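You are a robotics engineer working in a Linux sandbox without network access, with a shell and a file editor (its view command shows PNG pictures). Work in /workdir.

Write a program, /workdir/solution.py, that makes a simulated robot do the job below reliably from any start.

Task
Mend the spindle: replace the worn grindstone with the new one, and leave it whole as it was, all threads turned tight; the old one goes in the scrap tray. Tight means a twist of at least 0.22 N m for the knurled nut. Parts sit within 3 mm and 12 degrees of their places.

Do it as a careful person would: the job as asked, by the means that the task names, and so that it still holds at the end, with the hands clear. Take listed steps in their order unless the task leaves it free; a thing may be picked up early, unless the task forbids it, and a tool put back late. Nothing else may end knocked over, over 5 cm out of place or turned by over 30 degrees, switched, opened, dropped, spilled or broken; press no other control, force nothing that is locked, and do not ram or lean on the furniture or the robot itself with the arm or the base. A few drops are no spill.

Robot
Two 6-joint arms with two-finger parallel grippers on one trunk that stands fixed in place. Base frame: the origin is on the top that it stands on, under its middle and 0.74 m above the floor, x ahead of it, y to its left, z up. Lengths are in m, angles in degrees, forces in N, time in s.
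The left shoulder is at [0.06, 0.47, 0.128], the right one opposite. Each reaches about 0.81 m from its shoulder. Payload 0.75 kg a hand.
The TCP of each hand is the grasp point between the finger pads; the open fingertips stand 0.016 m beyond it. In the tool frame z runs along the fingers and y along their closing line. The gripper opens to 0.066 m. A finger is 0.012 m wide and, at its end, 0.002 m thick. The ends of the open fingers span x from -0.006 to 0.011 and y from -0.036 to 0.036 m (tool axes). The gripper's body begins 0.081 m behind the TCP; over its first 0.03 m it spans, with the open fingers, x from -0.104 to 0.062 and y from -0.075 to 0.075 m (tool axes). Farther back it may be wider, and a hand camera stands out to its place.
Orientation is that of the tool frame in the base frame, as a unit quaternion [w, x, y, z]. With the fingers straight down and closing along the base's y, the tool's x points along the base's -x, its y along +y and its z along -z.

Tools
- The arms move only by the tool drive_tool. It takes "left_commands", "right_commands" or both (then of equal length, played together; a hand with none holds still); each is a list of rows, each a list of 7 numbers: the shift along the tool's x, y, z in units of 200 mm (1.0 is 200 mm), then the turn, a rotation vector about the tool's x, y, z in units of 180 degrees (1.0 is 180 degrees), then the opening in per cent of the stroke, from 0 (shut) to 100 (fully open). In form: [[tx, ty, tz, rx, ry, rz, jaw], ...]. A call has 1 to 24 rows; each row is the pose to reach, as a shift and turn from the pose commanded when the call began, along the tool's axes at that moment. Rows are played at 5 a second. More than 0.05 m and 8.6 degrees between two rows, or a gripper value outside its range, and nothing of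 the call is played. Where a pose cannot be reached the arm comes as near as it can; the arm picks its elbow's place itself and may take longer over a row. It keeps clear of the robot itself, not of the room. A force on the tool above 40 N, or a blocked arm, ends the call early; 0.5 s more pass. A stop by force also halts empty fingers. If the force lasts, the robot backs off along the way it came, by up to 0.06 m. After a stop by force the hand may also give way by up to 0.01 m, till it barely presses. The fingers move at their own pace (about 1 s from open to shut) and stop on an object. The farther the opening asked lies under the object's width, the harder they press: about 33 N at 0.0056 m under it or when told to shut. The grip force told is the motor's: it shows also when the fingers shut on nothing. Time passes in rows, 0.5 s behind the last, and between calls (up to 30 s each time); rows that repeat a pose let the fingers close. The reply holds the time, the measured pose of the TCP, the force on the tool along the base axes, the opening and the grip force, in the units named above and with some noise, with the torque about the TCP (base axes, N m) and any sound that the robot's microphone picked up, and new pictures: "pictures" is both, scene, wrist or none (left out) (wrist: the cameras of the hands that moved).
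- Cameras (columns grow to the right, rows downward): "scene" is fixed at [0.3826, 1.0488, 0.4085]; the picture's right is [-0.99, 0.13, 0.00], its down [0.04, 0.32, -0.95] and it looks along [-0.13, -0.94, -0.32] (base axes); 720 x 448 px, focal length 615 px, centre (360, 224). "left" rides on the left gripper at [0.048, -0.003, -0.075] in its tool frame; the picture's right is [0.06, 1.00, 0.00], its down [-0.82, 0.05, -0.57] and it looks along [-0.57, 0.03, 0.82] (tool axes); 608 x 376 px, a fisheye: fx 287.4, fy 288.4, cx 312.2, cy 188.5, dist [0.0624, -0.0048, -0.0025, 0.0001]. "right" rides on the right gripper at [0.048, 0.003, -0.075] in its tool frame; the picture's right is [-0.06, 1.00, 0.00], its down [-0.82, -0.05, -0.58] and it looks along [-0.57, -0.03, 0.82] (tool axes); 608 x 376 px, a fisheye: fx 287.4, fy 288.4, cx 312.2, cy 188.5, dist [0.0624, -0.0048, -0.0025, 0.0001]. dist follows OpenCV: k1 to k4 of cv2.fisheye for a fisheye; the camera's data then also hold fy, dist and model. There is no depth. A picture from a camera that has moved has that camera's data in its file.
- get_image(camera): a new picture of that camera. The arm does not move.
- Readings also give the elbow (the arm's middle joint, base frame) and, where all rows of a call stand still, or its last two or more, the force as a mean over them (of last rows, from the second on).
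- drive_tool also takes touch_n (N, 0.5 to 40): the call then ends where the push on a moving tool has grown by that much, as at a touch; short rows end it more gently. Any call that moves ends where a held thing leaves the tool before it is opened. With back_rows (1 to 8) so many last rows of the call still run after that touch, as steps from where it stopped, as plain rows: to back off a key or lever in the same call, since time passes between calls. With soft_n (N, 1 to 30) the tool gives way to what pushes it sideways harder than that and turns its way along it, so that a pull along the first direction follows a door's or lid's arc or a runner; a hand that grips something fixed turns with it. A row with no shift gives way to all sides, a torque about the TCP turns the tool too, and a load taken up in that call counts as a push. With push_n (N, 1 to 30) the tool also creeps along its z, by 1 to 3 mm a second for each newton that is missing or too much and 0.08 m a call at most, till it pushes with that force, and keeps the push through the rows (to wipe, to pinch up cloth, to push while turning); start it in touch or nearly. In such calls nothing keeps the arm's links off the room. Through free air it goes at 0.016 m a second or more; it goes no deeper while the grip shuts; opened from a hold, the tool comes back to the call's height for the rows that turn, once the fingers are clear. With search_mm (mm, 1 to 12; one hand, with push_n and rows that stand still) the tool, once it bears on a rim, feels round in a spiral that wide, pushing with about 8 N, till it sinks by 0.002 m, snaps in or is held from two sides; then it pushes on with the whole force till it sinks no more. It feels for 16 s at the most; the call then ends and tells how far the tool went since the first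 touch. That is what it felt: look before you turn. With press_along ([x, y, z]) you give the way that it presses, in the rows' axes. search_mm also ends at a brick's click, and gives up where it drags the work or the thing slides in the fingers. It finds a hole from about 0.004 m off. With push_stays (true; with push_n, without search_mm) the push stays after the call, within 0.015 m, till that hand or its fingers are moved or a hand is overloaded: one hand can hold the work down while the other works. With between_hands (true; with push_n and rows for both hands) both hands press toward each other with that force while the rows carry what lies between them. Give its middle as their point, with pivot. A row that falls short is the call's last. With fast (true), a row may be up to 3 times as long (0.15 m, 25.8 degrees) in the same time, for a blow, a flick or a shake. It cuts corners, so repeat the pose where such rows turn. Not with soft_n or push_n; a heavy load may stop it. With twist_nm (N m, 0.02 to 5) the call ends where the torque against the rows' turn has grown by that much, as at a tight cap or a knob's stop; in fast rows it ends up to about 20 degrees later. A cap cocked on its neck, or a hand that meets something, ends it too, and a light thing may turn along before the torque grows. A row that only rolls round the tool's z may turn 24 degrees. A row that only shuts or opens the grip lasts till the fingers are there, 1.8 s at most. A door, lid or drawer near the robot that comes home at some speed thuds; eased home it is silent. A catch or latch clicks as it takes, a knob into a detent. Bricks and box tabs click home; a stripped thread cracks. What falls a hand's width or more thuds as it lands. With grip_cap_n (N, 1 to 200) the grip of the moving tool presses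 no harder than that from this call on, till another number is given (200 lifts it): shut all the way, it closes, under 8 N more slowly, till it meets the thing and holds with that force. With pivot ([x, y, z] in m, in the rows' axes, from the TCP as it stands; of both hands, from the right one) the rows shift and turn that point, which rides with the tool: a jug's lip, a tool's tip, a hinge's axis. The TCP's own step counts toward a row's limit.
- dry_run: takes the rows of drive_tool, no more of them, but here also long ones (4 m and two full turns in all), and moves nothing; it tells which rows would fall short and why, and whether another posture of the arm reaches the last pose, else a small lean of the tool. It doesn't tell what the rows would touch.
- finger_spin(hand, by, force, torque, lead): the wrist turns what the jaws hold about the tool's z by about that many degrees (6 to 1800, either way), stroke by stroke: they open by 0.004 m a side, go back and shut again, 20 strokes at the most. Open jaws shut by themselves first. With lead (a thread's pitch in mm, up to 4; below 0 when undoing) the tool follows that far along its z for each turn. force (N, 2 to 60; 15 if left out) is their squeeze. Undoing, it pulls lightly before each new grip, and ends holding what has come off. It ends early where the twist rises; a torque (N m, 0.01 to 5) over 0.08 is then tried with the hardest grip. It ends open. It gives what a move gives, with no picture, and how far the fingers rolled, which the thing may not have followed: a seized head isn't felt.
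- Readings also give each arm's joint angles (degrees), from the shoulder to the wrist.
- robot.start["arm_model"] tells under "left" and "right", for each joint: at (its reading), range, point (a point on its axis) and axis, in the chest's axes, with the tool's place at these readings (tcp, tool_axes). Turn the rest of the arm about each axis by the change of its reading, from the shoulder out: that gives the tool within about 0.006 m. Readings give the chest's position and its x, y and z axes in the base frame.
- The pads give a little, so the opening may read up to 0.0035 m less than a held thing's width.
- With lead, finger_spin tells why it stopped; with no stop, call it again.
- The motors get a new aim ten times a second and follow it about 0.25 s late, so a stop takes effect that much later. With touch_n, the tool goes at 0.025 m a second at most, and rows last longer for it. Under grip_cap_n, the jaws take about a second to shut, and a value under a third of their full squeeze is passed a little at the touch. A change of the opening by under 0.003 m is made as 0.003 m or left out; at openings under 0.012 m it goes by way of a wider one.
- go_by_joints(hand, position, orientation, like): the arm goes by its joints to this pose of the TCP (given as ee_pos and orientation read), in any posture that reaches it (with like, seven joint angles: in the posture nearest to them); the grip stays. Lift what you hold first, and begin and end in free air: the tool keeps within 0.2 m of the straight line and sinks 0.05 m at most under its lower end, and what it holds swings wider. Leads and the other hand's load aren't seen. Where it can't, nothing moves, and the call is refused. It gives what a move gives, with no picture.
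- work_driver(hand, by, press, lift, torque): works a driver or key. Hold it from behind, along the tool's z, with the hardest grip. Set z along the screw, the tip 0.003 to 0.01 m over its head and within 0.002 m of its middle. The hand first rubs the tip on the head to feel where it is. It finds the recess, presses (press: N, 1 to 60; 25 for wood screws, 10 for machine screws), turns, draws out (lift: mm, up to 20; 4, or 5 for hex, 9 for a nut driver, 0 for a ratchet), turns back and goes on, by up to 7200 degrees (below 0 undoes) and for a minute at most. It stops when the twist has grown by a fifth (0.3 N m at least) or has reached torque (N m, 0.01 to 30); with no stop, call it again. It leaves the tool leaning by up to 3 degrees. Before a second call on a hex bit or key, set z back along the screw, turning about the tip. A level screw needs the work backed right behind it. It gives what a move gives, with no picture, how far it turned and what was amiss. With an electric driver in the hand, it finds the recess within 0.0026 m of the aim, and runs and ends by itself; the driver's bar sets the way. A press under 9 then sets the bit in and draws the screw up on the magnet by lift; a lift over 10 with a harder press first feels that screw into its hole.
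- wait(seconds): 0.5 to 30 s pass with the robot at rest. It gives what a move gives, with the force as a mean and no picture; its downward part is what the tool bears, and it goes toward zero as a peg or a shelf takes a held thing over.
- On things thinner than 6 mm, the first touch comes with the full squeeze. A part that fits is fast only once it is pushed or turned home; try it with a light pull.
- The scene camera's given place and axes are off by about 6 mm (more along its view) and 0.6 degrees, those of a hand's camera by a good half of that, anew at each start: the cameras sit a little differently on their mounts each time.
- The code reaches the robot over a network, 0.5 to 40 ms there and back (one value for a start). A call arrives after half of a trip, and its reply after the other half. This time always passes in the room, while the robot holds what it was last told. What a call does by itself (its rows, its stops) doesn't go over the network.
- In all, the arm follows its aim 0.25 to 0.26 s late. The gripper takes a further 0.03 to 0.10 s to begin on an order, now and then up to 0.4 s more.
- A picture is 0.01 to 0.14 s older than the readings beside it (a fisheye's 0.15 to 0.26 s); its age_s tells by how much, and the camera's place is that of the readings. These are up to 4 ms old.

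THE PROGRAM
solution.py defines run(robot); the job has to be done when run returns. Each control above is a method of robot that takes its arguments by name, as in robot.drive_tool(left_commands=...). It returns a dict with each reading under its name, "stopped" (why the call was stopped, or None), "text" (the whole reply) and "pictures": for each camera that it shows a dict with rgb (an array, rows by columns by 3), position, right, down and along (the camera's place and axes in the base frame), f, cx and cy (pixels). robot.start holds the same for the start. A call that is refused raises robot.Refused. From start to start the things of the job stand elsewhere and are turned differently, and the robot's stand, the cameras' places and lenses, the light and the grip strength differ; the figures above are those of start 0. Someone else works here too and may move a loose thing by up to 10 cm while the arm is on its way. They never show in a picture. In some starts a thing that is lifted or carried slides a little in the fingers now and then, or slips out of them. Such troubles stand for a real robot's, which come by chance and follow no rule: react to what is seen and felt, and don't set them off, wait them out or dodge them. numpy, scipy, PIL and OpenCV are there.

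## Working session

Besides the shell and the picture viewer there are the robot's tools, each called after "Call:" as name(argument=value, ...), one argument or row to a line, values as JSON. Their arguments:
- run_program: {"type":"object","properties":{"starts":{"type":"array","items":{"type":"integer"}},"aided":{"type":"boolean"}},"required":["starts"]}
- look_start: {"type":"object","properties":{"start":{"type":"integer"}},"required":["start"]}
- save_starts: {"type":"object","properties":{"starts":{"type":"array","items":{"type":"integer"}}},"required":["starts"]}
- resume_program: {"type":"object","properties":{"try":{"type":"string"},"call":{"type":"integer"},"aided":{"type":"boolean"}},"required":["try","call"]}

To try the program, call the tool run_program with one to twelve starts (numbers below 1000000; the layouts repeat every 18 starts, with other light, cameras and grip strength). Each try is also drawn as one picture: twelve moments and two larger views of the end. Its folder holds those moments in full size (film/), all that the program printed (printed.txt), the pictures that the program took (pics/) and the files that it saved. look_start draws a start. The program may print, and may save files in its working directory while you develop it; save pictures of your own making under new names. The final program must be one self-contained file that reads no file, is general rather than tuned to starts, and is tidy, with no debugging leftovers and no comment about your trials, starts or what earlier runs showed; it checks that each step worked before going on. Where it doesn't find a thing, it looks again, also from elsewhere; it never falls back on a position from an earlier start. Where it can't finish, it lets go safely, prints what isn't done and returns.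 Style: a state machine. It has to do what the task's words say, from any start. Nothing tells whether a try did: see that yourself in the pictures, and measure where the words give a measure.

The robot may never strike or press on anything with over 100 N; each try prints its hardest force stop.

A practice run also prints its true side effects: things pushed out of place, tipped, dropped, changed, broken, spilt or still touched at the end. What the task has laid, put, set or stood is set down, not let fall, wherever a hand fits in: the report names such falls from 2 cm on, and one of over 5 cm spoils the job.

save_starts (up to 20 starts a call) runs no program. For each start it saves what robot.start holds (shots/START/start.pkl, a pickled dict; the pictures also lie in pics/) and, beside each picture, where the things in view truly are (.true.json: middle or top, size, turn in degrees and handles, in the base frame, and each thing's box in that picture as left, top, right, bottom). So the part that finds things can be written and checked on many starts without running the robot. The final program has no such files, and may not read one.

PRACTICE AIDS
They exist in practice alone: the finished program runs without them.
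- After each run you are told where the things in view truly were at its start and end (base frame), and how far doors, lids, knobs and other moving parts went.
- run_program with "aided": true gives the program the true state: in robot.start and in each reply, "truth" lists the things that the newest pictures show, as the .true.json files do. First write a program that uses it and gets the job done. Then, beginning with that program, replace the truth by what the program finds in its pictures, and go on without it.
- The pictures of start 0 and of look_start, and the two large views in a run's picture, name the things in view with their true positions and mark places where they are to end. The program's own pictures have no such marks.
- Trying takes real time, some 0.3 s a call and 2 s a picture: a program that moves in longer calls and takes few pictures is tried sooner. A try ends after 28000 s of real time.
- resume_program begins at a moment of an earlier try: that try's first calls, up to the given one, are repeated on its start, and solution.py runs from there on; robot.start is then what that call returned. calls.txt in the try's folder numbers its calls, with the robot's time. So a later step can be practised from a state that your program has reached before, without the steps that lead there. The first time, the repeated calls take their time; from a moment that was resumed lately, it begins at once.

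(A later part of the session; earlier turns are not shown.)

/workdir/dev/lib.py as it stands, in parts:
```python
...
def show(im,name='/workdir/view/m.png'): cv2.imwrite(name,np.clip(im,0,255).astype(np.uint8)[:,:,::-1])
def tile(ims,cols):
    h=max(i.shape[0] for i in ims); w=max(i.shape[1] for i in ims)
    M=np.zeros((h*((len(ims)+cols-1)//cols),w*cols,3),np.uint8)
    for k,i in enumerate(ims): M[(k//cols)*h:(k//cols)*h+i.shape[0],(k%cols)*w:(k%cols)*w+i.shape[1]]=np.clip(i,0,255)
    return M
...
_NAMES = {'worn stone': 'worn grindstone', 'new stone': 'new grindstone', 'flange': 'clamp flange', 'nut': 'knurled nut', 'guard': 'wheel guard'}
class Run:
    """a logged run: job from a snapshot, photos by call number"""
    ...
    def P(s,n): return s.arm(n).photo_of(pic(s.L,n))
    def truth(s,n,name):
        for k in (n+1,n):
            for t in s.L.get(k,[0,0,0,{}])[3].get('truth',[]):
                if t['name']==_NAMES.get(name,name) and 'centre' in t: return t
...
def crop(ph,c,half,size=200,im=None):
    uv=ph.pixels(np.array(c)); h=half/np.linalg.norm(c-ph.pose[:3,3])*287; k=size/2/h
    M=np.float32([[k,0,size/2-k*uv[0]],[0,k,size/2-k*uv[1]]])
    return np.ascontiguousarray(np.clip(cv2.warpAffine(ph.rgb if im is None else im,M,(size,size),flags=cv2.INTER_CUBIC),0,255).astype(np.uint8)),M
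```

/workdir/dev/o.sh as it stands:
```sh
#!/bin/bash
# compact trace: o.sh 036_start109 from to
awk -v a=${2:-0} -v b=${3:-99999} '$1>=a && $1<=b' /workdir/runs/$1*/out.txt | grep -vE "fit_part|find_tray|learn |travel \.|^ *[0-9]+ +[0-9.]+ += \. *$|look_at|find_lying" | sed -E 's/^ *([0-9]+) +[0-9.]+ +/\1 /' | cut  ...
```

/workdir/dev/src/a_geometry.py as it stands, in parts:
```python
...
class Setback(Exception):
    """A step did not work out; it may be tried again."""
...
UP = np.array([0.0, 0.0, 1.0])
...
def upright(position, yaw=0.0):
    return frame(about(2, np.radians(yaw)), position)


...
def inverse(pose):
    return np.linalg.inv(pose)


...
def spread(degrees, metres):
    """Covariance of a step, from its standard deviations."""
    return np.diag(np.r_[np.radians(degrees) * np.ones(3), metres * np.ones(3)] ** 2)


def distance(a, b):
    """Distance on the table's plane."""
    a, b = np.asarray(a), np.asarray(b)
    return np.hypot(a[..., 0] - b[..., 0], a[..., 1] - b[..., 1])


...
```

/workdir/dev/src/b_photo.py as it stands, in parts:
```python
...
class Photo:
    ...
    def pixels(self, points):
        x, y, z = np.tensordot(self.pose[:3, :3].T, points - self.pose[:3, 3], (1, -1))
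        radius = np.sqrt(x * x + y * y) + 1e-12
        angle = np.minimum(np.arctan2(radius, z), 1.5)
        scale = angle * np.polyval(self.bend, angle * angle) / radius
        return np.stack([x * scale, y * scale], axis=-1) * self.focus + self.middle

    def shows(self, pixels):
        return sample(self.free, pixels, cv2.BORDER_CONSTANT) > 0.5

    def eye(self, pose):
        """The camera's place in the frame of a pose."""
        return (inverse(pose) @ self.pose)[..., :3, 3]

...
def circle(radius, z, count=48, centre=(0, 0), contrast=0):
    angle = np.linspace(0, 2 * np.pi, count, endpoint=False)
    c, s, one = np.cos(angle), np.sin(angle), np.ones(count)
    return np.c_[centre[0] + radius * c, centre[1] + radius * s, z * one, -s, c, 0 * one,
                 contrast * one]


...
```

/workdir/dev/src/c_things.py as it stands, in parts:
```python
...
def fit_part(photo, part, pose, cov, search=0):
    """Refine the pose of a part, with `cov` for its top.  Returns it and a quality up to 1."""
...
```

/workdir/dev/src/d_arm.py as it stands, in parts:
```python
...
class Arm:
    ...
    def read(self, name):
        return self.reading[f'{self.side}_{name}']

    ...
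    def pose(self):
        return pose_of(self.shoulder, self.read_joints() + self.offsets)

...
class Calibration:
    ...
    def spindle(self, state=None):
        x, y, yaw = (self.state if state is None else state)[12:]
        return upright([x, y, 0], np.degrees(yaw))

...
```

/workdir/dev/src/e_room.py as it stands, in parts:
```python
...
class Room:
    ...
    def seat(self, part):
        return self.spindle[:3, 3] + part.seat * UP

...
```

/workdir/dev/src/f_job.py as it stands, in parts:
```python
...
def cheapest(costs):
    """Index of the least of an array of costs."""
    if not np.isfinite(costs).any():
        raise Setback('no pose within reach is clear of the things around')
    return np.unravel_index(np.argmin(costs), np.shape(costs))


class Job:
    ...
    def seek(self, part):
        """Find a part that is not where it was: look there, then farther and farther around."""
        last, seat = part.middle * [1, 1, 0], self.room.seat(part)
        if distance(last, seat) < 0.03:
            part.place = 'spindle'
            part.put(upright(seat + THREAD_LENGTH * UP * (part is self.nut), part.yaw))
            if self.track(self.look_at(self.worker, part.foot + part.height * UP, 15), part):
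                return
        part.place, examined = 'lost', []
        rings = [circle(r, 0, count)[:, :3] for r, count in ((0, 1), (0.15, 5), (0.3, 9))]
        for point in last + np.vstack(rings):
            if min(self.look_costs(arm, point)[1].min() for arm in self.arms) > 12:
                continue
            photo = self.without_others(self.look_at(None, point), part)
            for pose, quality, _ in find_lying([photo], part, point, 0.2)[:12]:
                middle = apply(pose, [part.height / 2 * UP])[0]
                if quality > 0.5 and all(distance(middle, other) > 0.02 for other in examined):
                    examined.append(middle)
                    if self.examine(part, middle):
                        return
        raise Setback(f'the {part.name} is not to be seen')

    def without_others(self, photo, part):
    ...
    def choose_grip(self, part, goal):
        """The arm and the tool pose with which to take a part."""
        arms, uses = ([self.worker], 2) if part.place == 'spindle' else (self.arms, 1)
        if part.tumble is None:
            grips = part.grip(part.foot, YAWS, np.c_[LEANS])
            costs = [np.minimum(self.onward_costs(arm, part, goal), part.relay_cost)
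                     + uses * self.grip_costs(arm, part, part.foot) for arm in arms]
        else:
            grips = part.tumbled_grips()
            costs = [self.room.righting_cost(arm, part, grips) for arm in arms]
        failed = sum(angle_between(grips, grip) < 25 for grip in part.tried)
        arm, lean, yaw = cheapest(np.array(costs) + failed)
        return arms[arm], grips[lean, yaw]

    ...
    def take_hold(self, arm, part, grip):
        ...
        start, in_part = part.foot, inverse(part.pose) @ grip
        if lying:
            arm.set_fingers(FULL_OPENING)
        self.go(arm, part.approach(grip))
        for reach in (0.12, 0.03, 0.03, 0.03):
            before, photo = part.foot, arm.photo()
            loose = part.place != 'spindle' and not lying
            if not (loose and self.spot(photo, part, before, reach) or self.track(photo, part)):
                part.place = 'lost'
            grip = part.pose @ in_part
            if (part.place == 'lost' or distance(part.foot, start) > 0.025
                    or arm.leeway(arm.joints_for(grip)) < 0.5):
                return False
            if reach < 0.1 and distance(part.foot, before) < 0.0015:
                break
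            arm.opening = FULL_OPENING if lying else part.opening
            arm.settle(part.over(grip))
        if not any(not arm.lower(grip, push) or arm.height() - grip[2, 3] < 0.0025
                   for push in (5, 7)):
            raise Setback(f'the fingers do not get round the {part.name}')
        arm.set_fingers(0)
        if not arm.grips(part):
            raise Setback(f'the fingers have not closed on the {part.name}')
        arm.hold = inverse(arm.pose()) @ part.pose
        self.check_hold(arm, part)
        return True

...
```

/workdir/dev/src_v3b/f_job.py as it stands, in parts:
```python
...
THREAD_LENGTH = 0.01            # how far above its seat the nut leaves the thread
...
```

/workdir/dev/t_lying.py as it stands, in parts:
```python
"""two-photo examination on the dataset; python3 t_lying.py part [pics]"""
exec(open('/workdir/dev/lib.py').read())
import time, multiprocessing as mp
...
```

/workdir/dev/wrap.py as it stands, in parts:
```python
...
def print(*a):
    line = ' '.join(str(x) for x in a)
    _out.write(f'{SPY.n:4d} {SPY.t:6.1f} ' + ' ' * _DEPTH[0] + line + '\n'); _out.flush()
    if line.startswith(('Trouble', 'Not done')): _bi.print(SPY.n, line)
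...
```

```bash
cd /workdir; python3 - <<'EOF'
import sys; sys.path.insert(0,'/workdir/dev'); from ed import *
sub('f',"cheapest(np.array(costs) + failed)","cheapest(np.array(costs) + 1.5 * failed ** 2)")
EOF
awk '$1>=196 && $1<=235' runs/036_start125/out.txt | grep -v "travel\|= \. *$" | cut -c1-190 | head -40
```

```text
 196  274.1     fit_part . flange (253.3,-100.8,87.3)@60 . = ((253.0,-101.0,87.2)@60, 0.7875) 
 196  274.1    track . flange = True (253.0,-101.0,87.2) err(5.0,5.0,1.2) tilt 0 yaw 135.0
 201  277.9    lower right (254.2,-98.9,110.2) y60/l-0 5 = False miss (1.0,-0.6,-0.3) F [-1.9, -2.4, 1.8]
 203  279.0     fit_part . flange (253.0,-101.0,87.2)@60 . = ((253.5,-100.9,88.1)@60, 0.8209) 
 203  279.0     fit_part . flange (253.5,-100.9,88.1)@60 . = ((253.3,-101.1,88.6)@60, 0.7865) 
 203  279.0    check_hold right flange = . hold (2.3,0.1,21.4) w 0.0255 tip 0.0 err(5.5,5.1,2.1) tilt 0 yaw 135.0
 203  279.0   = True w 0.0255 hold (2.3,0.1,21.4)
 204  280.6  = right 
 204  280.6  park right spindle
 204  280.6   choose_spot right spindle = (580.0,-460.0,0.0)@30 
 204  280.6    INJECT flange
 205  284.4 Trouble while trying to take off the flange: injected drop
 205  284.4 recover 
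 207  287.4 flange_off 
 207  287.4  seek flange
 207  287.4   look_at None (306.6,-118.1,0.0)
 209  288.8   find_lying [..] flange (306.6,-118.1,0.0) 0.2 = [..] [t118 (163.2,-97.6,14.5) q0.41 w1] [t139 (336.8,-109.6,16.6) q0.38 w-2] [t149 (335.4,-108.8,17.9) q0.37 w-3]
 209  288.8   look_at None (456.6,-118.1,0.0)
 211  295.5   find_lying [..] flange (456.6,-118.1,0.0) 0.2 = [..] [t23 (276.0,-62.2,8.4) q0.55 w23] [t19 (277.5,-62.4,8.8) q0.54 w22] [t124 (266.5,-67.8,22.5) q0.45 w12]
 211  295.5   examine flange (278.0,-64.1,14.9)
 211  295.5    look_at right (278.0,-64.1,14.9) 28 -3.67
 213  299.9    look_at right (278.0,-64.1,14.9) 28 116.3
 216  307.6    find_lying [..] flange (278.0,-64.1,0.0) 0.05 = [..] [t166 (298.3,-85.7,12.7) q0.49 w16] [t165 (272.2,-73.1,23.7) q0.50 w16] [t172 (272.9,-74.0,18.9) q0.48 w12]
 216  307.6    find_lying [..] flange (278.0,-64.1,86.0) 0.05 = [..] [t172 (295.7,-78.5,98.4) q0.41 w2] [t164 (296.4,-79.7,93.9) q0.40 w0] [t154 (301.4,-74.8,96.5) q0.39 w-2]
 216  307.6   = False 
 216  307.6   look_at None (353.0,24.6,0.0)
 219  330.4   find_lying [..] flange (353.0,24.6,0.0) 0.2 = [..] [t153 (333.8,-113.3,7.7) q0.49 w9] [t161 (333.7,-112.9,9.1) q0.48 w8] [t31 (342.1,-102.2,10.6) q0.44 w6]
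 219  330.4   look_at None (185.3,-29.9,0.0)
 221  334.3   find_lying [..] flange (185.3,-29.9,0.0) 0.2 = [..] [t39 (256.5,-182.0,11.5) q0.46 w10] [t163 (267.5,-183.7,14.3) q0.46 w9] [t150 (266.8,-182.4,15.8) q0.44 w9]
 221  334.3   look_at None (185.3,-206.2,0.0)
 224  343.9   find_lying [..] flange (185.3,-206.2,0.0) 0.2 = [..] [t122 (346.3,-117.9,15.1) q0.46 w13] [t151 (170.4,-91.5,10.8) q0.45 w5] [t117 (170.8,-94.9,16.6) q0.43 w2]
 224  343.9   look_at None (353.0,-260.7,0.0)
 227  349.5   find_lying [..] flange (353.0,-260.7,0.0) 0.2 = [..] [t27 (339.6,-114.3,-4.6) q0.47 w10] [t105 (334.5,-106.9,8.0) q0.47 w7] [t155 (335.3,-109.5,15.7) q0.46 w6]
 227  349.5   look_at None (606.6,-118.1,0.0)
 229  355.8   find_lying [..] flange (606.6,-118.1,0.0) 0.2 = [..] [t145 (494.2,-230.5,22.0) q0.45 w6] [t119 (486.0,-219.5,19.3) q0.43 w3] [t31 (548.2,-311.7,0.4) q0.42 w3]
 229  355.8   look_at None (536.4,74.8,0.0)
 232  366.1   find_lying [..] flange (536.4,74.8,0.0) 0.2 = [..] 
 232  366.1   look_at None (358.7,177.4,0.0)
 234  369.0   find_lying [..] flange (358.7,177.4,0.0) 0.2 = [..] [t129 (538.5,180.8,14.7) q0.20 w-19] [t172 (551.1,186.2,13.5) q0.21 w-20] [t156 (548.0,188.2,21.5) q0.20 w-21]
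 234  369.0   look_at None (156.6,141.8,0.0)
```

```bash
cd /workdir; grep -h choose_stroke runs/036_*/out.txt | sed -E 's/.*(spindle \([^)]*\)).*(spots [0-9]+).*/\1 \2/'; grep choose_spot runs/036_start125/out.txt | cut -c1-100; python3 - <<'EOF'
exec(open('/workdir/dev/lib.py').read())
R=Run('036_start125')
for n in (204,205,207,209,211,213,216,219): print(n,R.truth(n,'flange'))
job=R.job
im=np.full((400,500,3),255,np.uint8)
for p in job.room.spots: cv2.circle(im,(int(250-p[1]*450),int(350-p[0]*450)),2,(0,0,255),-1)
p=job.room.spindle[:3,3]; cv2.circle(im,(int(250-p[1]*450),int(350-p[0]*450)),20,(255,0,0),1)
show(tile([R.P(n).rgb for n in (209,213,216)]+[im],2))
EOF
```

```text
spindle (251.8,179.8,0.0) spots 528
spindle (179.7,177.2,0.0) spots 575
spindle (243.4,179.3,0.0) spots 603
spindle (149.0,0.7,0.0) spots 870
spindle (150.5,98.0,0.0) spots 839
spindle (241.7,178.4,0.0) spots 572
spindle (252.9,178.3,0.0) spots 525
spindle (174.4,109.3,0.0) spots 553
spindle (173.9,-34.5,0.0) spots 752
spindle (252.2,178.8,0.0) spots 593
spindle (147.3,102.9,0.0) spots 846
spindle (253.5,-100.8,0.0) spots 557
  51   90.6   choose_spot right spindle = (420.0,-480.0,0.0)@127 
 170  243.8   choose_spot right spindle = (380.0,-180.0,0.0)@-50 
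 204  280.6   choose_spot right spindle = (580.0,-460.0,0.0)@30 
204 {'name': 'clamp flange', 'centre': [0.247, -0.106, 0.093], 'size': [0.04, 0.04, 0.014], 'yaw': 135.0, 'tilt': 0, 'foot_top_z': [0.086, 0.1]}
205 {'name': 'clamp flange', 'centre': [0.247, -0.106, 0.093], 'size': [0.04, 0.04, 0.014], 'yaw': 135.0, 'tilt': 0, 'foot_top_z': [0.086, 0.1]}
207 {'name': 'clamp flange', 'centre': [0.247, -0.106, 0.093], 'size': [0.04, 0.04, 0.014], 'yaw': 135.0, 'tilt': 0, 'foot_top_z': [0.086, 0.1]}
209 {'name': 'clamp flange', 'centre': [0.247, -0.106, 0.093], 'size': [0.04, 0.04, 0.014], 'yaw': 135.0, 'tilt': 0, 'foot_top_z': [0.086, 0.1]}
211 {'name': 'clamp flange', 'centre': [0.247, -0.106, 0.093], 'size': [0.04, 0.04, 0.014], 'yaw': 135.0, 'tilt': 0, 'foot_top_z': [0.086, 0.1]}
213 {'name': 'clamp flange', 'centre': [0.247, -0.106, 0.093], 'size': [0.04, 0.04, 0.014], 'yaw': 135.0, 'tilt': 0, 'foot_top_z': [0.086, 0.1]}
216 {'name': 'clamp flange', 'centre': [0.247, -0.106, 0.093], 'size': [0.04, 0.04, 0.014], 'yaw': 135.0, 'tilt': 0, 'foot_top_z': [0.086, 0.1]}
219 {'name': 'clamp flange', 'centre': [0.247, -0.106, 0.093], 'size': [0.04, 0.04, 0.014], 'yaw': 135.0, 'tilt': 0, 'foot_top_z': [0.086, 0.1]}
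```

View /workdir/view/m.png

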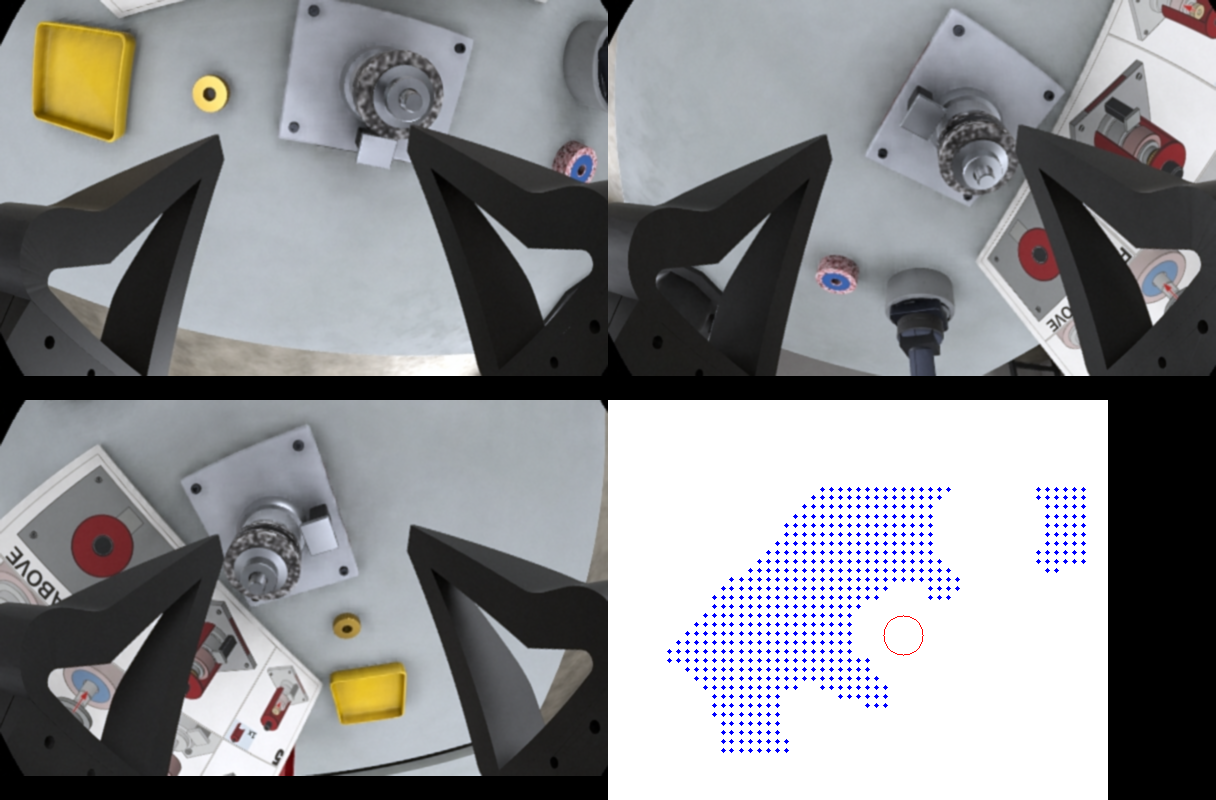

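```bash
cd /workdir; cat > /tmp/t1.py <<'EOF'
exec(open('/workdir/dev/lib.py').read())
import collections
res=collections.defaultdict(list)
for run in ['036_start%d'%s for s in (108,109,110,111,112,113,121,122,123,125)]:
    R=Run(run); job=R.job; ax=job.room.spindle[:3,3]; last={}
    for n,(name,st,kw,r) in R.L.items():
        for t in r.get('truth',[]):
            if 'centre' in t: last[t['name']]=t
        if name!='get_image' or n<30 or st[2]!='look_at' and st[3]!='look_at' and 'take_hold' not in st[:4]: continue
        if 'check_hold' in st: continue
        arm=R.arm(n)
        if arm is not job.worker: continue
        ph=R.P(n); eye=ph.pose[:3,3]
        if not ph.shows(ph.pixels(ax+0.1*UP)[None]).all() or distance(eye,ax)>0.7*(eye[2]-0.1) or eye[2]<0.22: continue
        cur=dict(last); cur.update({t['name']:t for t in R.L.get(n+1,[0,0,0,{}])[3].get('truth',[]) if 'centre' in t})
        on={p.name:_NAMES[p.name] in cur and distance(cur[_NAMES[p.name]]['centre'],ax)<0.012 and cur[_NAMES[p.name]]['centre'][2]<0.125 for p in job.parts}
        if on['guard']: continue
        top=[p for p in ('nut','flange','worn stone','new stone') if on[p]]
        for part,needs in ((job.flange,'nut'),(job.nut,None),(job.new,'flange'),(job.worn,'flange')):
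            if needs and on[needs]: continue
            if part is job.nut and not on['flange']: continue
            if part is job.flange and not (on['worn stone'] or on['new stone']): continue
            if part is job.new and on['worn stone'] or part is job.worn and on['new stone']: continue
            part.place='spindle'; pose=upright(job.room.seat(part)+(cur['knurled nut']['foot_top_z'][0]-0.1 if part is job.nut and on['nut'] else THREAD_LENGTH if part is job.nut else 0)*UP)
            q=fit_part(ph,part,pose,spread(0.1,0.002),search=12)[1]
            res[part.name,on[part.name],top[0] if top and not on[part.name] else ''].append(round(float(q),2))
for k,v in sorted(res.items()): print(k,len(v),np.percentile(v,[0,5,25,50,75,95,100]).round(2))
EOF
python3 /tmp/t1.py
```

```text
('flange', np.False_, 'new stone') 4 [0.   0.   0.   0.   0.01 0.02 0.02]
('flange', np.False_, 'worn stone') 14 [0.2  0.2  0.22 0.24 0.3  0.4  0.43]
('flange', True, '') 30 [0.58 0.64 0.76 0.8  0.84 0.91 0.93]
('new stone', np.False_, '') 2 [0. 0. 0. 0. 0. 0. 0.]
('new stone', True, '') 4 [0.58 0.58 0.59 0.66 0.76 0.82 0.84]
('nut', np.False_, 'flange') 30 [0. 0. 0. 0. 0. 0. 0.]
('nut', True, '') 21 [0.63 0.63 0.8  0.85 0.92 0.98 0.98]
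('worn stone', np.False_, '') 2 [0.43 0.43 0.43 0.44 0.44 0.44 0.44]
('worn stone', True, '') 14 [0.44 0.45 0.47 0.5  0.55 0.66 0.66]
```

```bash
cd /workdir; python3 - <<'EOF'
import sys; sys.path.insert(0,'/workdir/dev'); from ed import *
sub('f',"        if distance(last, seat) < 0.03:\n","        if distance(last, seat) < 0.09 and (part.colour or not part.tried):\n")
sub('f',"""                        return
        raise Setback(f'the {part.name} is not to be seen')""","""                        return
        part.foot, part.tumble, part.tried = last, None, ()
        raise Setback(f'the {part.name} is not to be seen')""")
sub('f',"""            raise Setback(f'the fingers have not closed on the {part.name}')
        arm.hold = inverse(arm.pose()) @ part.pose""","""            part.place = 'lost'
            return False
        arm.hold = inverse(arm.pose()) @ part.pose""")
EOF
awk '$1>=255 && $1<=310' runs/036_start111/out.txt | grep -v "travel\|= \. *$\|fit_part" | sed -E 's/^ *([0-9]+) +[0-9.]+ +/\1 /' | cut -c1-175 | head -48
```

```text
255 = left 
255 park left spindle
255 choose_spot left spindle = (280.0,280.0,0.0)@20 
255 INJECT flange
256 ** stopped: None heard: thud
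256 Trouble while trying to take off the flange: injected drop
256 recover 
258 flange_off 
258 seek flange
258 look_at None (216.4,63.1,0.0)
260 find_lying [..] flange (216.4,63.1,0.0) 0.2 = [..] [t175 (233.9,76.7,19.8) q1.00 w55] [t177 (233.8,76.8,19.4) q1.00 w55] [t171 (233.6,76.6,19.4) q1.00 w55]
260 examine flange (233.4,76.9,12.8)
260 look_at left (233.4,76.9,12.8) 28 -17.9
262 look_at left (233.4,76.9,12.8) 28 102.1
264 find_lying [..] flange (233.4,76.9,0.0) 0.05 = [..] [t176 (233.1,78.9,15.3) q0.68 w49] [t174 (233.4,78.2,14.1) q0.68 w49] [t174 (233.2,78.8,15.1) q0.68 w48]
264 = False 
264 examine flange (201.0,-71.0,19.8)
264 look_at right (201.0,-71.0,19.8) 28 -114.1
267 look_at right (201.0,-71.0,19.8) 28 5.938
269 find_lying [..] flange (201.0,-71.0,0.0) 0.05 = [..] [t148 (192.1,-8.2,29.0) q0.44 w7] [t127 (205.4,-64.1,11.0) q0.42 w5] [t127 (205.2,-64.1,10.8) q0.42 w5]
269 = False 
269 look_at None (366.4,63.1,0.0)
271 find_lying [..] flange (366.4,63.1,0.0) 0.2 = [..] [t127 (168.1,-12.7,27.7) q0.52 w27] [t135 (190.9,-4.6,25.4) q0.51 w12] [t150 (190.8,-6.4,25.0) q0.50 w10]
271 examine flange (173.8,-13.1,23.5)
271 look_at left (173.8,-13.1,23.5) 28 -89.12
275 look_at left (173.8,-13.1,23.5) 28 30.88
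277 find_lying [..] flange (173.8,-13.1,0.0) 0.05 = [..] [t138 (195.3,3.8,33.0) q0.47 w14] [t131 (195.4,2.0,34.1) q0.47 w12] [t122 (187.4,-5.3,26.6) q0.40 w11]
277 find_lying [..] flange (173.8,-13.1,86.0) 0.05 = [..] [t154 (183.9,-8.0,112.9) q0.31 w0] [t149 (182.2,-15.1,103.4) q0.29 w-2] [t132 (191.8,-0.5,98.9) q0.30 w-3]
277 = False 
277 look_at None (262.7,205.7,0.0)
279 find_lying [..] flange (262.7,205.7,0.0) 0.2 = [..] [t26 (234.4,76.6,2.7) q0.31 w12] [t156 (235.5,78.3,23.4) q0.30 w11] [t115 (235.2,99.6,22.1) q0.44 w10]
279 look_at None (95.0,151.2,0.0)
281 find_lying [..] flange (95.0,151.2,0.0) 0.2 = [..] [t135 (191.9,2.7,19.7) q0.45 w4] [t135 (206.0,2.4,14.4) q0.44 w4] [t135 (102.1,68.9,12.8) q0.40 w-0]
281 look_at None (95.0,-25.1,0.0)
283 find_lying [..] flange (95.0,-25.1,0.0) 0.2 = [..] [t150 (205.6,70.1,7.3) q0.33 w-7] [t150 (99.5,-67.1,8.7) q0.30 w-10] [t148 (205.7,69.9,9.3) q0.30 w-10]
283 look_at None (262.7,-79.6,0.0)
285 find_lying [..] flange (262.7,-79.6,0.0) 0.2 = [..] [t126 (81.4,-68.9,10.1) q0.54 w25] [t130 (203.0,-70.6,23.0) q0.43 w4] [t38 (197.5,-77.7,-2.0) q0.41 w1]
285 examine flange (87.1,-69.0,6.0)
285 look_at left (87.1,-69.0,6.0) 28 -191.6
287 look_at left (87.1,-69.0,6.0) 28 -71.64
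289 find_lying [..] flange (87.1,-69.0,0.0) 0.05 = [..] [t115 (107.7,-81.1,17.9) q0.43 w10] [t128 (95.6,-69.8,9.8) q0.32 w-17] [t127 (95.1,-69.9,8.8) q0.31 w-18]
289 = False 
289 look_at None (516.4,63.1,0.0)
291 find_lying [..] flange (516.4,63.1,0.0) 0.2 = [..] [t129 (573.6,234.6,17.6) q0.23 w-16] [t176 (572.1,20.7,16.0) q0.20 w-19] [t153 (573.7,237.2,15.7) q0.19 w-20]
291 look_at None (446.2,255.9,0.0)
293 find_lying [..] flange (446.2,255.9,0.0) 0.2 = [..] [t66 (536.0,211.4,13.4) q0.42 w3] [t66 (537.0,285.5,13.4) q0.38 w-3] [t114 (553.8,279.0,20.5) q0.32 w-16]
293 look_at None (268.5,358.5,0.0)
295 find_lying [..] flange (268.5,358.5,0.0) 0.2 = [..] [t141 (158.3,428.8,23.5) q0.25 w-0] [t156 (158.8,430.3,22.2) q0.27 w-2] [t113 (174.7,429.3,12.4) q0.38 w-3]
```

```bash
cd /workdir; awk '$1>=296 && $1<=310' runs/036_start111/out.txt | grep -E "find_lying|put|exam" | sed -E 's/^ *([0-9]+) +[0-9.]+ +/\1 /' | cut -c1-175; grep -hE "find_lying .* 0.05 = " -A1 runs/036_*/out.txt | grep -B1 " put " | grep find_lying | sed -E 's/.*\[\.\.\] ([a-z ]+) \(.*0.05 = \[\.\.\] (\[[^]]*\]).*/\1 \2/' | sort | awk '{printf "%s; ", $0} END{print ""}'; python3 - <<'EOF'
exec(open('/workdir/dev/lib.py').read())
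R=Run('036_start111')
ns=[n for n in range(300,309) if R.L[n][0]=='get_image'][-2:]
c=np.array([.231,.079,.008]); f=np.array([-.084,-.16,.009])
show(tile([crop(R.P(n),c,.04,260)[0] for n in (260,262,264)]+[crop(R.P(n),f,.06,260)[0] for n in ns],5))
EOF
```

```text
297 find_lying [..] flange (66.4,322.9,0.0) 0.2 = [..] [t111 (174.1,435.9,23.9) q0.38 w-3] [t160 (148.1,433.9,21.0) q0.29 w-10] [t175 (39.5,389.2,25.3) q0.29 w-11]
299 find_lying [..] flange (-65.6,165.7,0.0) 0.2 = [..] [t119 (-66.0,168.1,16.3) q0.46 w8] [t140 (-77.1,168.8,16.5) q0.41 w1] [t36 (-80.1,175.1,7.4) q0.40 w1]
302 find_lying [..] flange (-65.6,-39.5,0.0) 0.2 = [..] [t123 (-96.8,-197.0,14.1) q0.55 w14] [t127 (-116.6,-202.8,19.7) q0.47 w10] [t15 (-98.1,-198.3,11.7) q0.45 w8]
302 examine flange (-102.4,-198.8,10.3)
308 find_lying [..] flange (-102.4,-198.8,0.0) 0.05 = [..] [t133 (-89.1,-160.2,13.7) q0.70 w104] [t132 (-89.1,-160.3,13.8) q0.68 w90] [t164 (-93.6,-163.4,33.9) q0.56 w36]
308 put flange (-89.1,-160.2,13.7) y-0/l-47 = None tilt 133 to -1 mid (-83.9,-160.3,9.0) true (231.0,79.0,8.0) tilt 175
308 Not done: take off the flange; put the worn stone in the scrap tray; fit the new stone; fit the flange; start the nut on its thread; run the nut down; tighten the nut; fit
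flange [t1 (119.6,217.0,-3.9) q0.85 w139]; flange [t1 (300.9,57.7,3.2) q0.86 w144]; flange [t133 (-89.1,-160.2,13.7) q0.70 w104]; flange [t135 (188.9,21.3,84.1) q0.39 w15]; flange [t154 (285.2,248.3,94.1) q0.33 w-13]; flange [t175 (394.4,495.8,14.4) q0.92 w97]; flange [t177 (389.7,495.7,14.4) q0.91 w98]; flange [t177 (395.5,492.6,14.5) q0.92 w98]; flange [t177 (395.7,492.5,13.8) q0.91 w99]; flange [t178 (388.8,490.0,14.7) q0.90 w95]; flange [t178 (389.1,492.9,14.2) q0.91 w97]; flange [t178 (390.5,492.4,15.0) q0.92 w97]; flange [t178 (391.7,497.1,14.2) q0.91 w98]; flange [t178 (393.0,488.8,15.1) q0.92 w97]; flange [t178 (393.3,485.2,15.1) q0.92 w98]; flange [t178 (394.0,491.9,14.1) q0.92 w100]; flange [t178 (394.4,490.4,13.6) q0.90 w95]; flange [t178 (398.7,499.7,14.6) q0.92 w97]; flange [t179 (175.7,270.8,14.3) q0.83 w82]; flange [t179 (378.0,486.9,14.0) q0.85 w86]; flange [t179 (390.2,491.5,15.3) q0.91 w97]; flange [t179 (391.8,494.4,14.4) q0.91 w97]; flange [t179 (391.9,490.8,14.8) q0.90 w94]; flange [t179 (392.2,493.2,14.0) q0.91 w97]; flange [t179 (393.5,494.5,15.5) q0.92 w98]; flange [t179 (394.6,488.3,14.7) q0.91 w97]; flange [t179 (394.7,489.9,15.0) q0.91 w96]; flange [t179 (397.6,497.6,15.4) q0.91 w97]; flange [t179 (445.7,571.8,15.2) q0.78 w72]; flange [t180 (386.9,496.2,14.2) q0.91 w97]; flange [t180 (389.5,494.1,14.7) q0.91 w97]; flange [t180 (390.4,493.5,14.8) q0.92 w98]; flange [t180 (391.0,492.7,14.2) q0.91 w96]; flange [t180 (395.3,487.7,15.0) q0.91 w97]; flange [t180 (396.9,493.7,15.2) q0.90 w95]; flange [t180 (397.3,497.4,15.1) q0.91 w96]; flange [t23 (237.6,269.5,6.5) q0.81 w94]; flange [t25 (406.2,244.5,11.0) q0.76 w89]; flange [t31 (330.8,-57.6,9.0) q0.64 w73]; guard [t0 (215.1,425.1,-4.7) q0.75 w174]; guard [t0 (369.4,162.7,-1.2) q0.91 w250]; guard [t1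 (172.0,-30.4,15.1) q0.75 w143]; guard [t1 (173.5,280.1,-2.6) q0.81 w200]; guard [t1 (205.8,353.4,-5.1) q0.85 w222]; guard [t1 (300.0,199.9,-0.3) q0.77 w183]; guard [t1 (317.1,168.3,0.0) q0.86 w224]; guard [t90 (189.1,404.0,37.1) q0.65 w92]; guard [t90 (334.1,251.3,30.0) q0.73 w162]; guard [t90 (352.8,517.3,29.7) q0.73 w147]; guard [t90 (4.5,298.6,29.5) q0.76 w174]; guard [t90 (405.2,300.1,37.7) q0.70 w107]; guard [t91 (203.8,176.0,36.4) q0.59 w73]; guard [t92 (-69.5,128.4,22.6) q0.69 w127]; guard [t93 (283.7,629.6,38.9) q0.85 w169]; guard [t94 (317.6,110.2,45.4) q0.71 w131]; guard [t99 (198.9,176.0,51.4) q0.76 w106]; new stone [t0 (132.2,19.3,-3.8) q0.91 w178]; new stone [t13 (193.5,91.1,9.1) q0.91 w174]; new stone [t2 (122.4,270.4,-2.4) q0.94 w182]; nut [t0 (218.5,237.2,9.3) q0.97 w106]; nut [t0 (307.4,226.3,10.5) q0.95 w102]; nut [t1 (243.7,-15.8,-1.6) q0.99 w110]; nut [t1 (302.1,113.0,3.8) q0.97 w106]; nut [t1 (440.5,215.3,1.6) q0.97 w105]; nut [t107 (376.7,-283.3,8.1) q0.59 w68]; nut [t107 (378.2,-284.5,8.4) q0.63 w77]; nut [t173 (305.8,236.3,120.2) q0.36 w12]; nut [t179 (398.3,-1.5,19.4) q0.79 w115]; nut [t2 (166.0,5.1,2.0) q0.98 w105]; nut [t4 (378.9,240.6,0.6) q0.98 w108]; nut [t72 (359.1,-181.3,14.6) q0.68 w107]; nut [t73 (464.1,-232.8,6.7) q0.61 w55]; nut [t78 (367.5,-291.8,9.5) q0.62 w55]; nut [t87 (382.1,248.0,22.4) q0.79 w130]; nut [t91 (250.2,-16.3,16.9) q0.77 w100]; worn stone [t1 (344.0,-20.1,5.6) q0.79 w138]; 
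```

View /workdir/view/m.png

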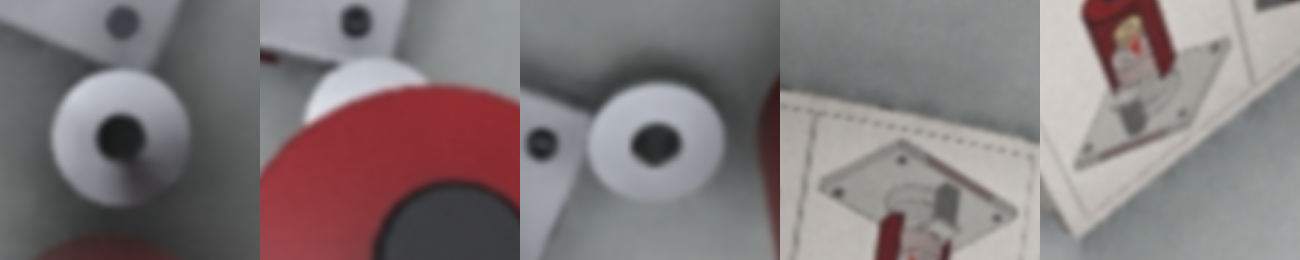

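```bash
cd /workdir; dev/o.sh 036_start110 643 660 170 | head -14; dev/o.sh 036_start119 44 140 170 | grep -v settle | head -36; python3 - <<'EOF'
exec(open('/workdir/dev/lib.py').read())
R=Run('036_start110'); ns=[n for n in range(643,656) if R.L[n][0]=='get_image']
S=Run('036_start119'); ms=[n for n in range(46,103) if S.L[n][0]=='get_image']
print(ns,ms)
show(tile([R.P(n).rgb for n in ns[-2:]]+[S.P(n).rgb for n in (ms[2],ms[-1])],2))
EOF
```

```text
643 = left 
643 fit_on left
643 INJECT guard
645 ** stopped: None heard: thud
645 Trouble while trying to fit the guard: injected drop
645 recover 
647 guard_on 
647 seek guard
647 put guard (243.4,179.3,12.0)@-134 = None tilt 0 to 0 mid (243.4,179.3,79.5) true (384.0,301.0,37.0) tilt 90
649 track . guard = False (243.4,179.3,12.0) err(-140.6,-121.7,22.0) tilt 90 yaw -43.0
651 examine guard (382.0,303.7,37.8)
655 put guard (334.1,251.3,30.0) y45/l-90 = None tilt 90 to 47 mid (380.2,300.7,29.7) true (384.0,301.0,37.0) tilt 90
655 = True 
655 bring guard spindle
44 ** stopped: None heard: pop
44 = left 
44 park left spindle
44 choose_spot left spindle = (100.0,280.0,0.0)@-95 
44 INJECT guard
45 Trouble while trying to take off the guard: injected drop
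45 recover 
47 guard_off 
47 seek guard
49 examine guard (185.7,337.1,38.2)
53 put guard (189.1,404.0,37.1) y-147/l-90 = None tilt 90 to -94 mid (185.0,336.6,36.8) true (187.0,334.0,37.0) tilt 90
53 = True 
53 take guard table
53 face_guard 
53 choose_grip guard table = (left, (181.1,274.8,43.2) y87/l-15) 
53 take_hold left guard (181.1,274.8,43.2) y87/l-15
57 track . guard = True (190.3,406.0,39.0) tilt 91 to -94 mid (185.5,338.7,38.3) true (187.0,334.0,37.0) tilt 90
61 track . guard = True (189.7,405.6,37.0) tilt 90 to -94 mid (185.1,338.2,36.6) true (187.0,334.0,37.0) tilt 90
68 lower left (180.7,276.5,43.1) y86/l-15 5 = False miss (-0.4,0.3,1.0) F [1.4, 0.2, 2.5]
70 check_hold left guard = . hold (-122.0,-1.2,40.1) w 0.0244 tip 90.3 err(2.7,71.6,47.0) tilt 90 yaw 176.0
70 = True w 0.0244 hold (-122.0,-1.2,40.1)
71 = left 
71 park left spindle
71 choose_spot left spindle = (120.2,279.5,0.3)@-160 
74 check_hold left guard = . hold (-122.0,-1.2,40.1) w 0.0244 tip 2.0 err(28.4,13.8,4.6) tilt 39 yaw 44.0
74 set_down left (120.2,279.5,0.3)@-160
84 lower left (125.8,282.8,110.6) y20/l75 5 = True miss (1.3,0.3,15.7) F [4.1, 1.4, 4.4]
84 put guard (119.6,279.4,-1.9)@-160 = None tilt 1 to 43 mid (119.6,279.4,65.6) true (94.0,264.0,75.0) tilt 41
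86 let_go left table = None 
86 seek guard
90 examine guard (67.8,325.2,32.2)
94 put guard (4.5,298.6,29.5)@17 = None tilt 90 to 18 mid (68.6,319.6,29.9) true (68.0,319.0,38.0) tilt 90
94 = True 
94 take guard table
94 face_guard 
94 choose_grip guard table = (left, (131.8,338.8,37.8) y-152/l-44) 
[649, 651, 653, 655] [49, 51, 53, 57, 61, 70, 74, 90, 92, 94, 97]
```

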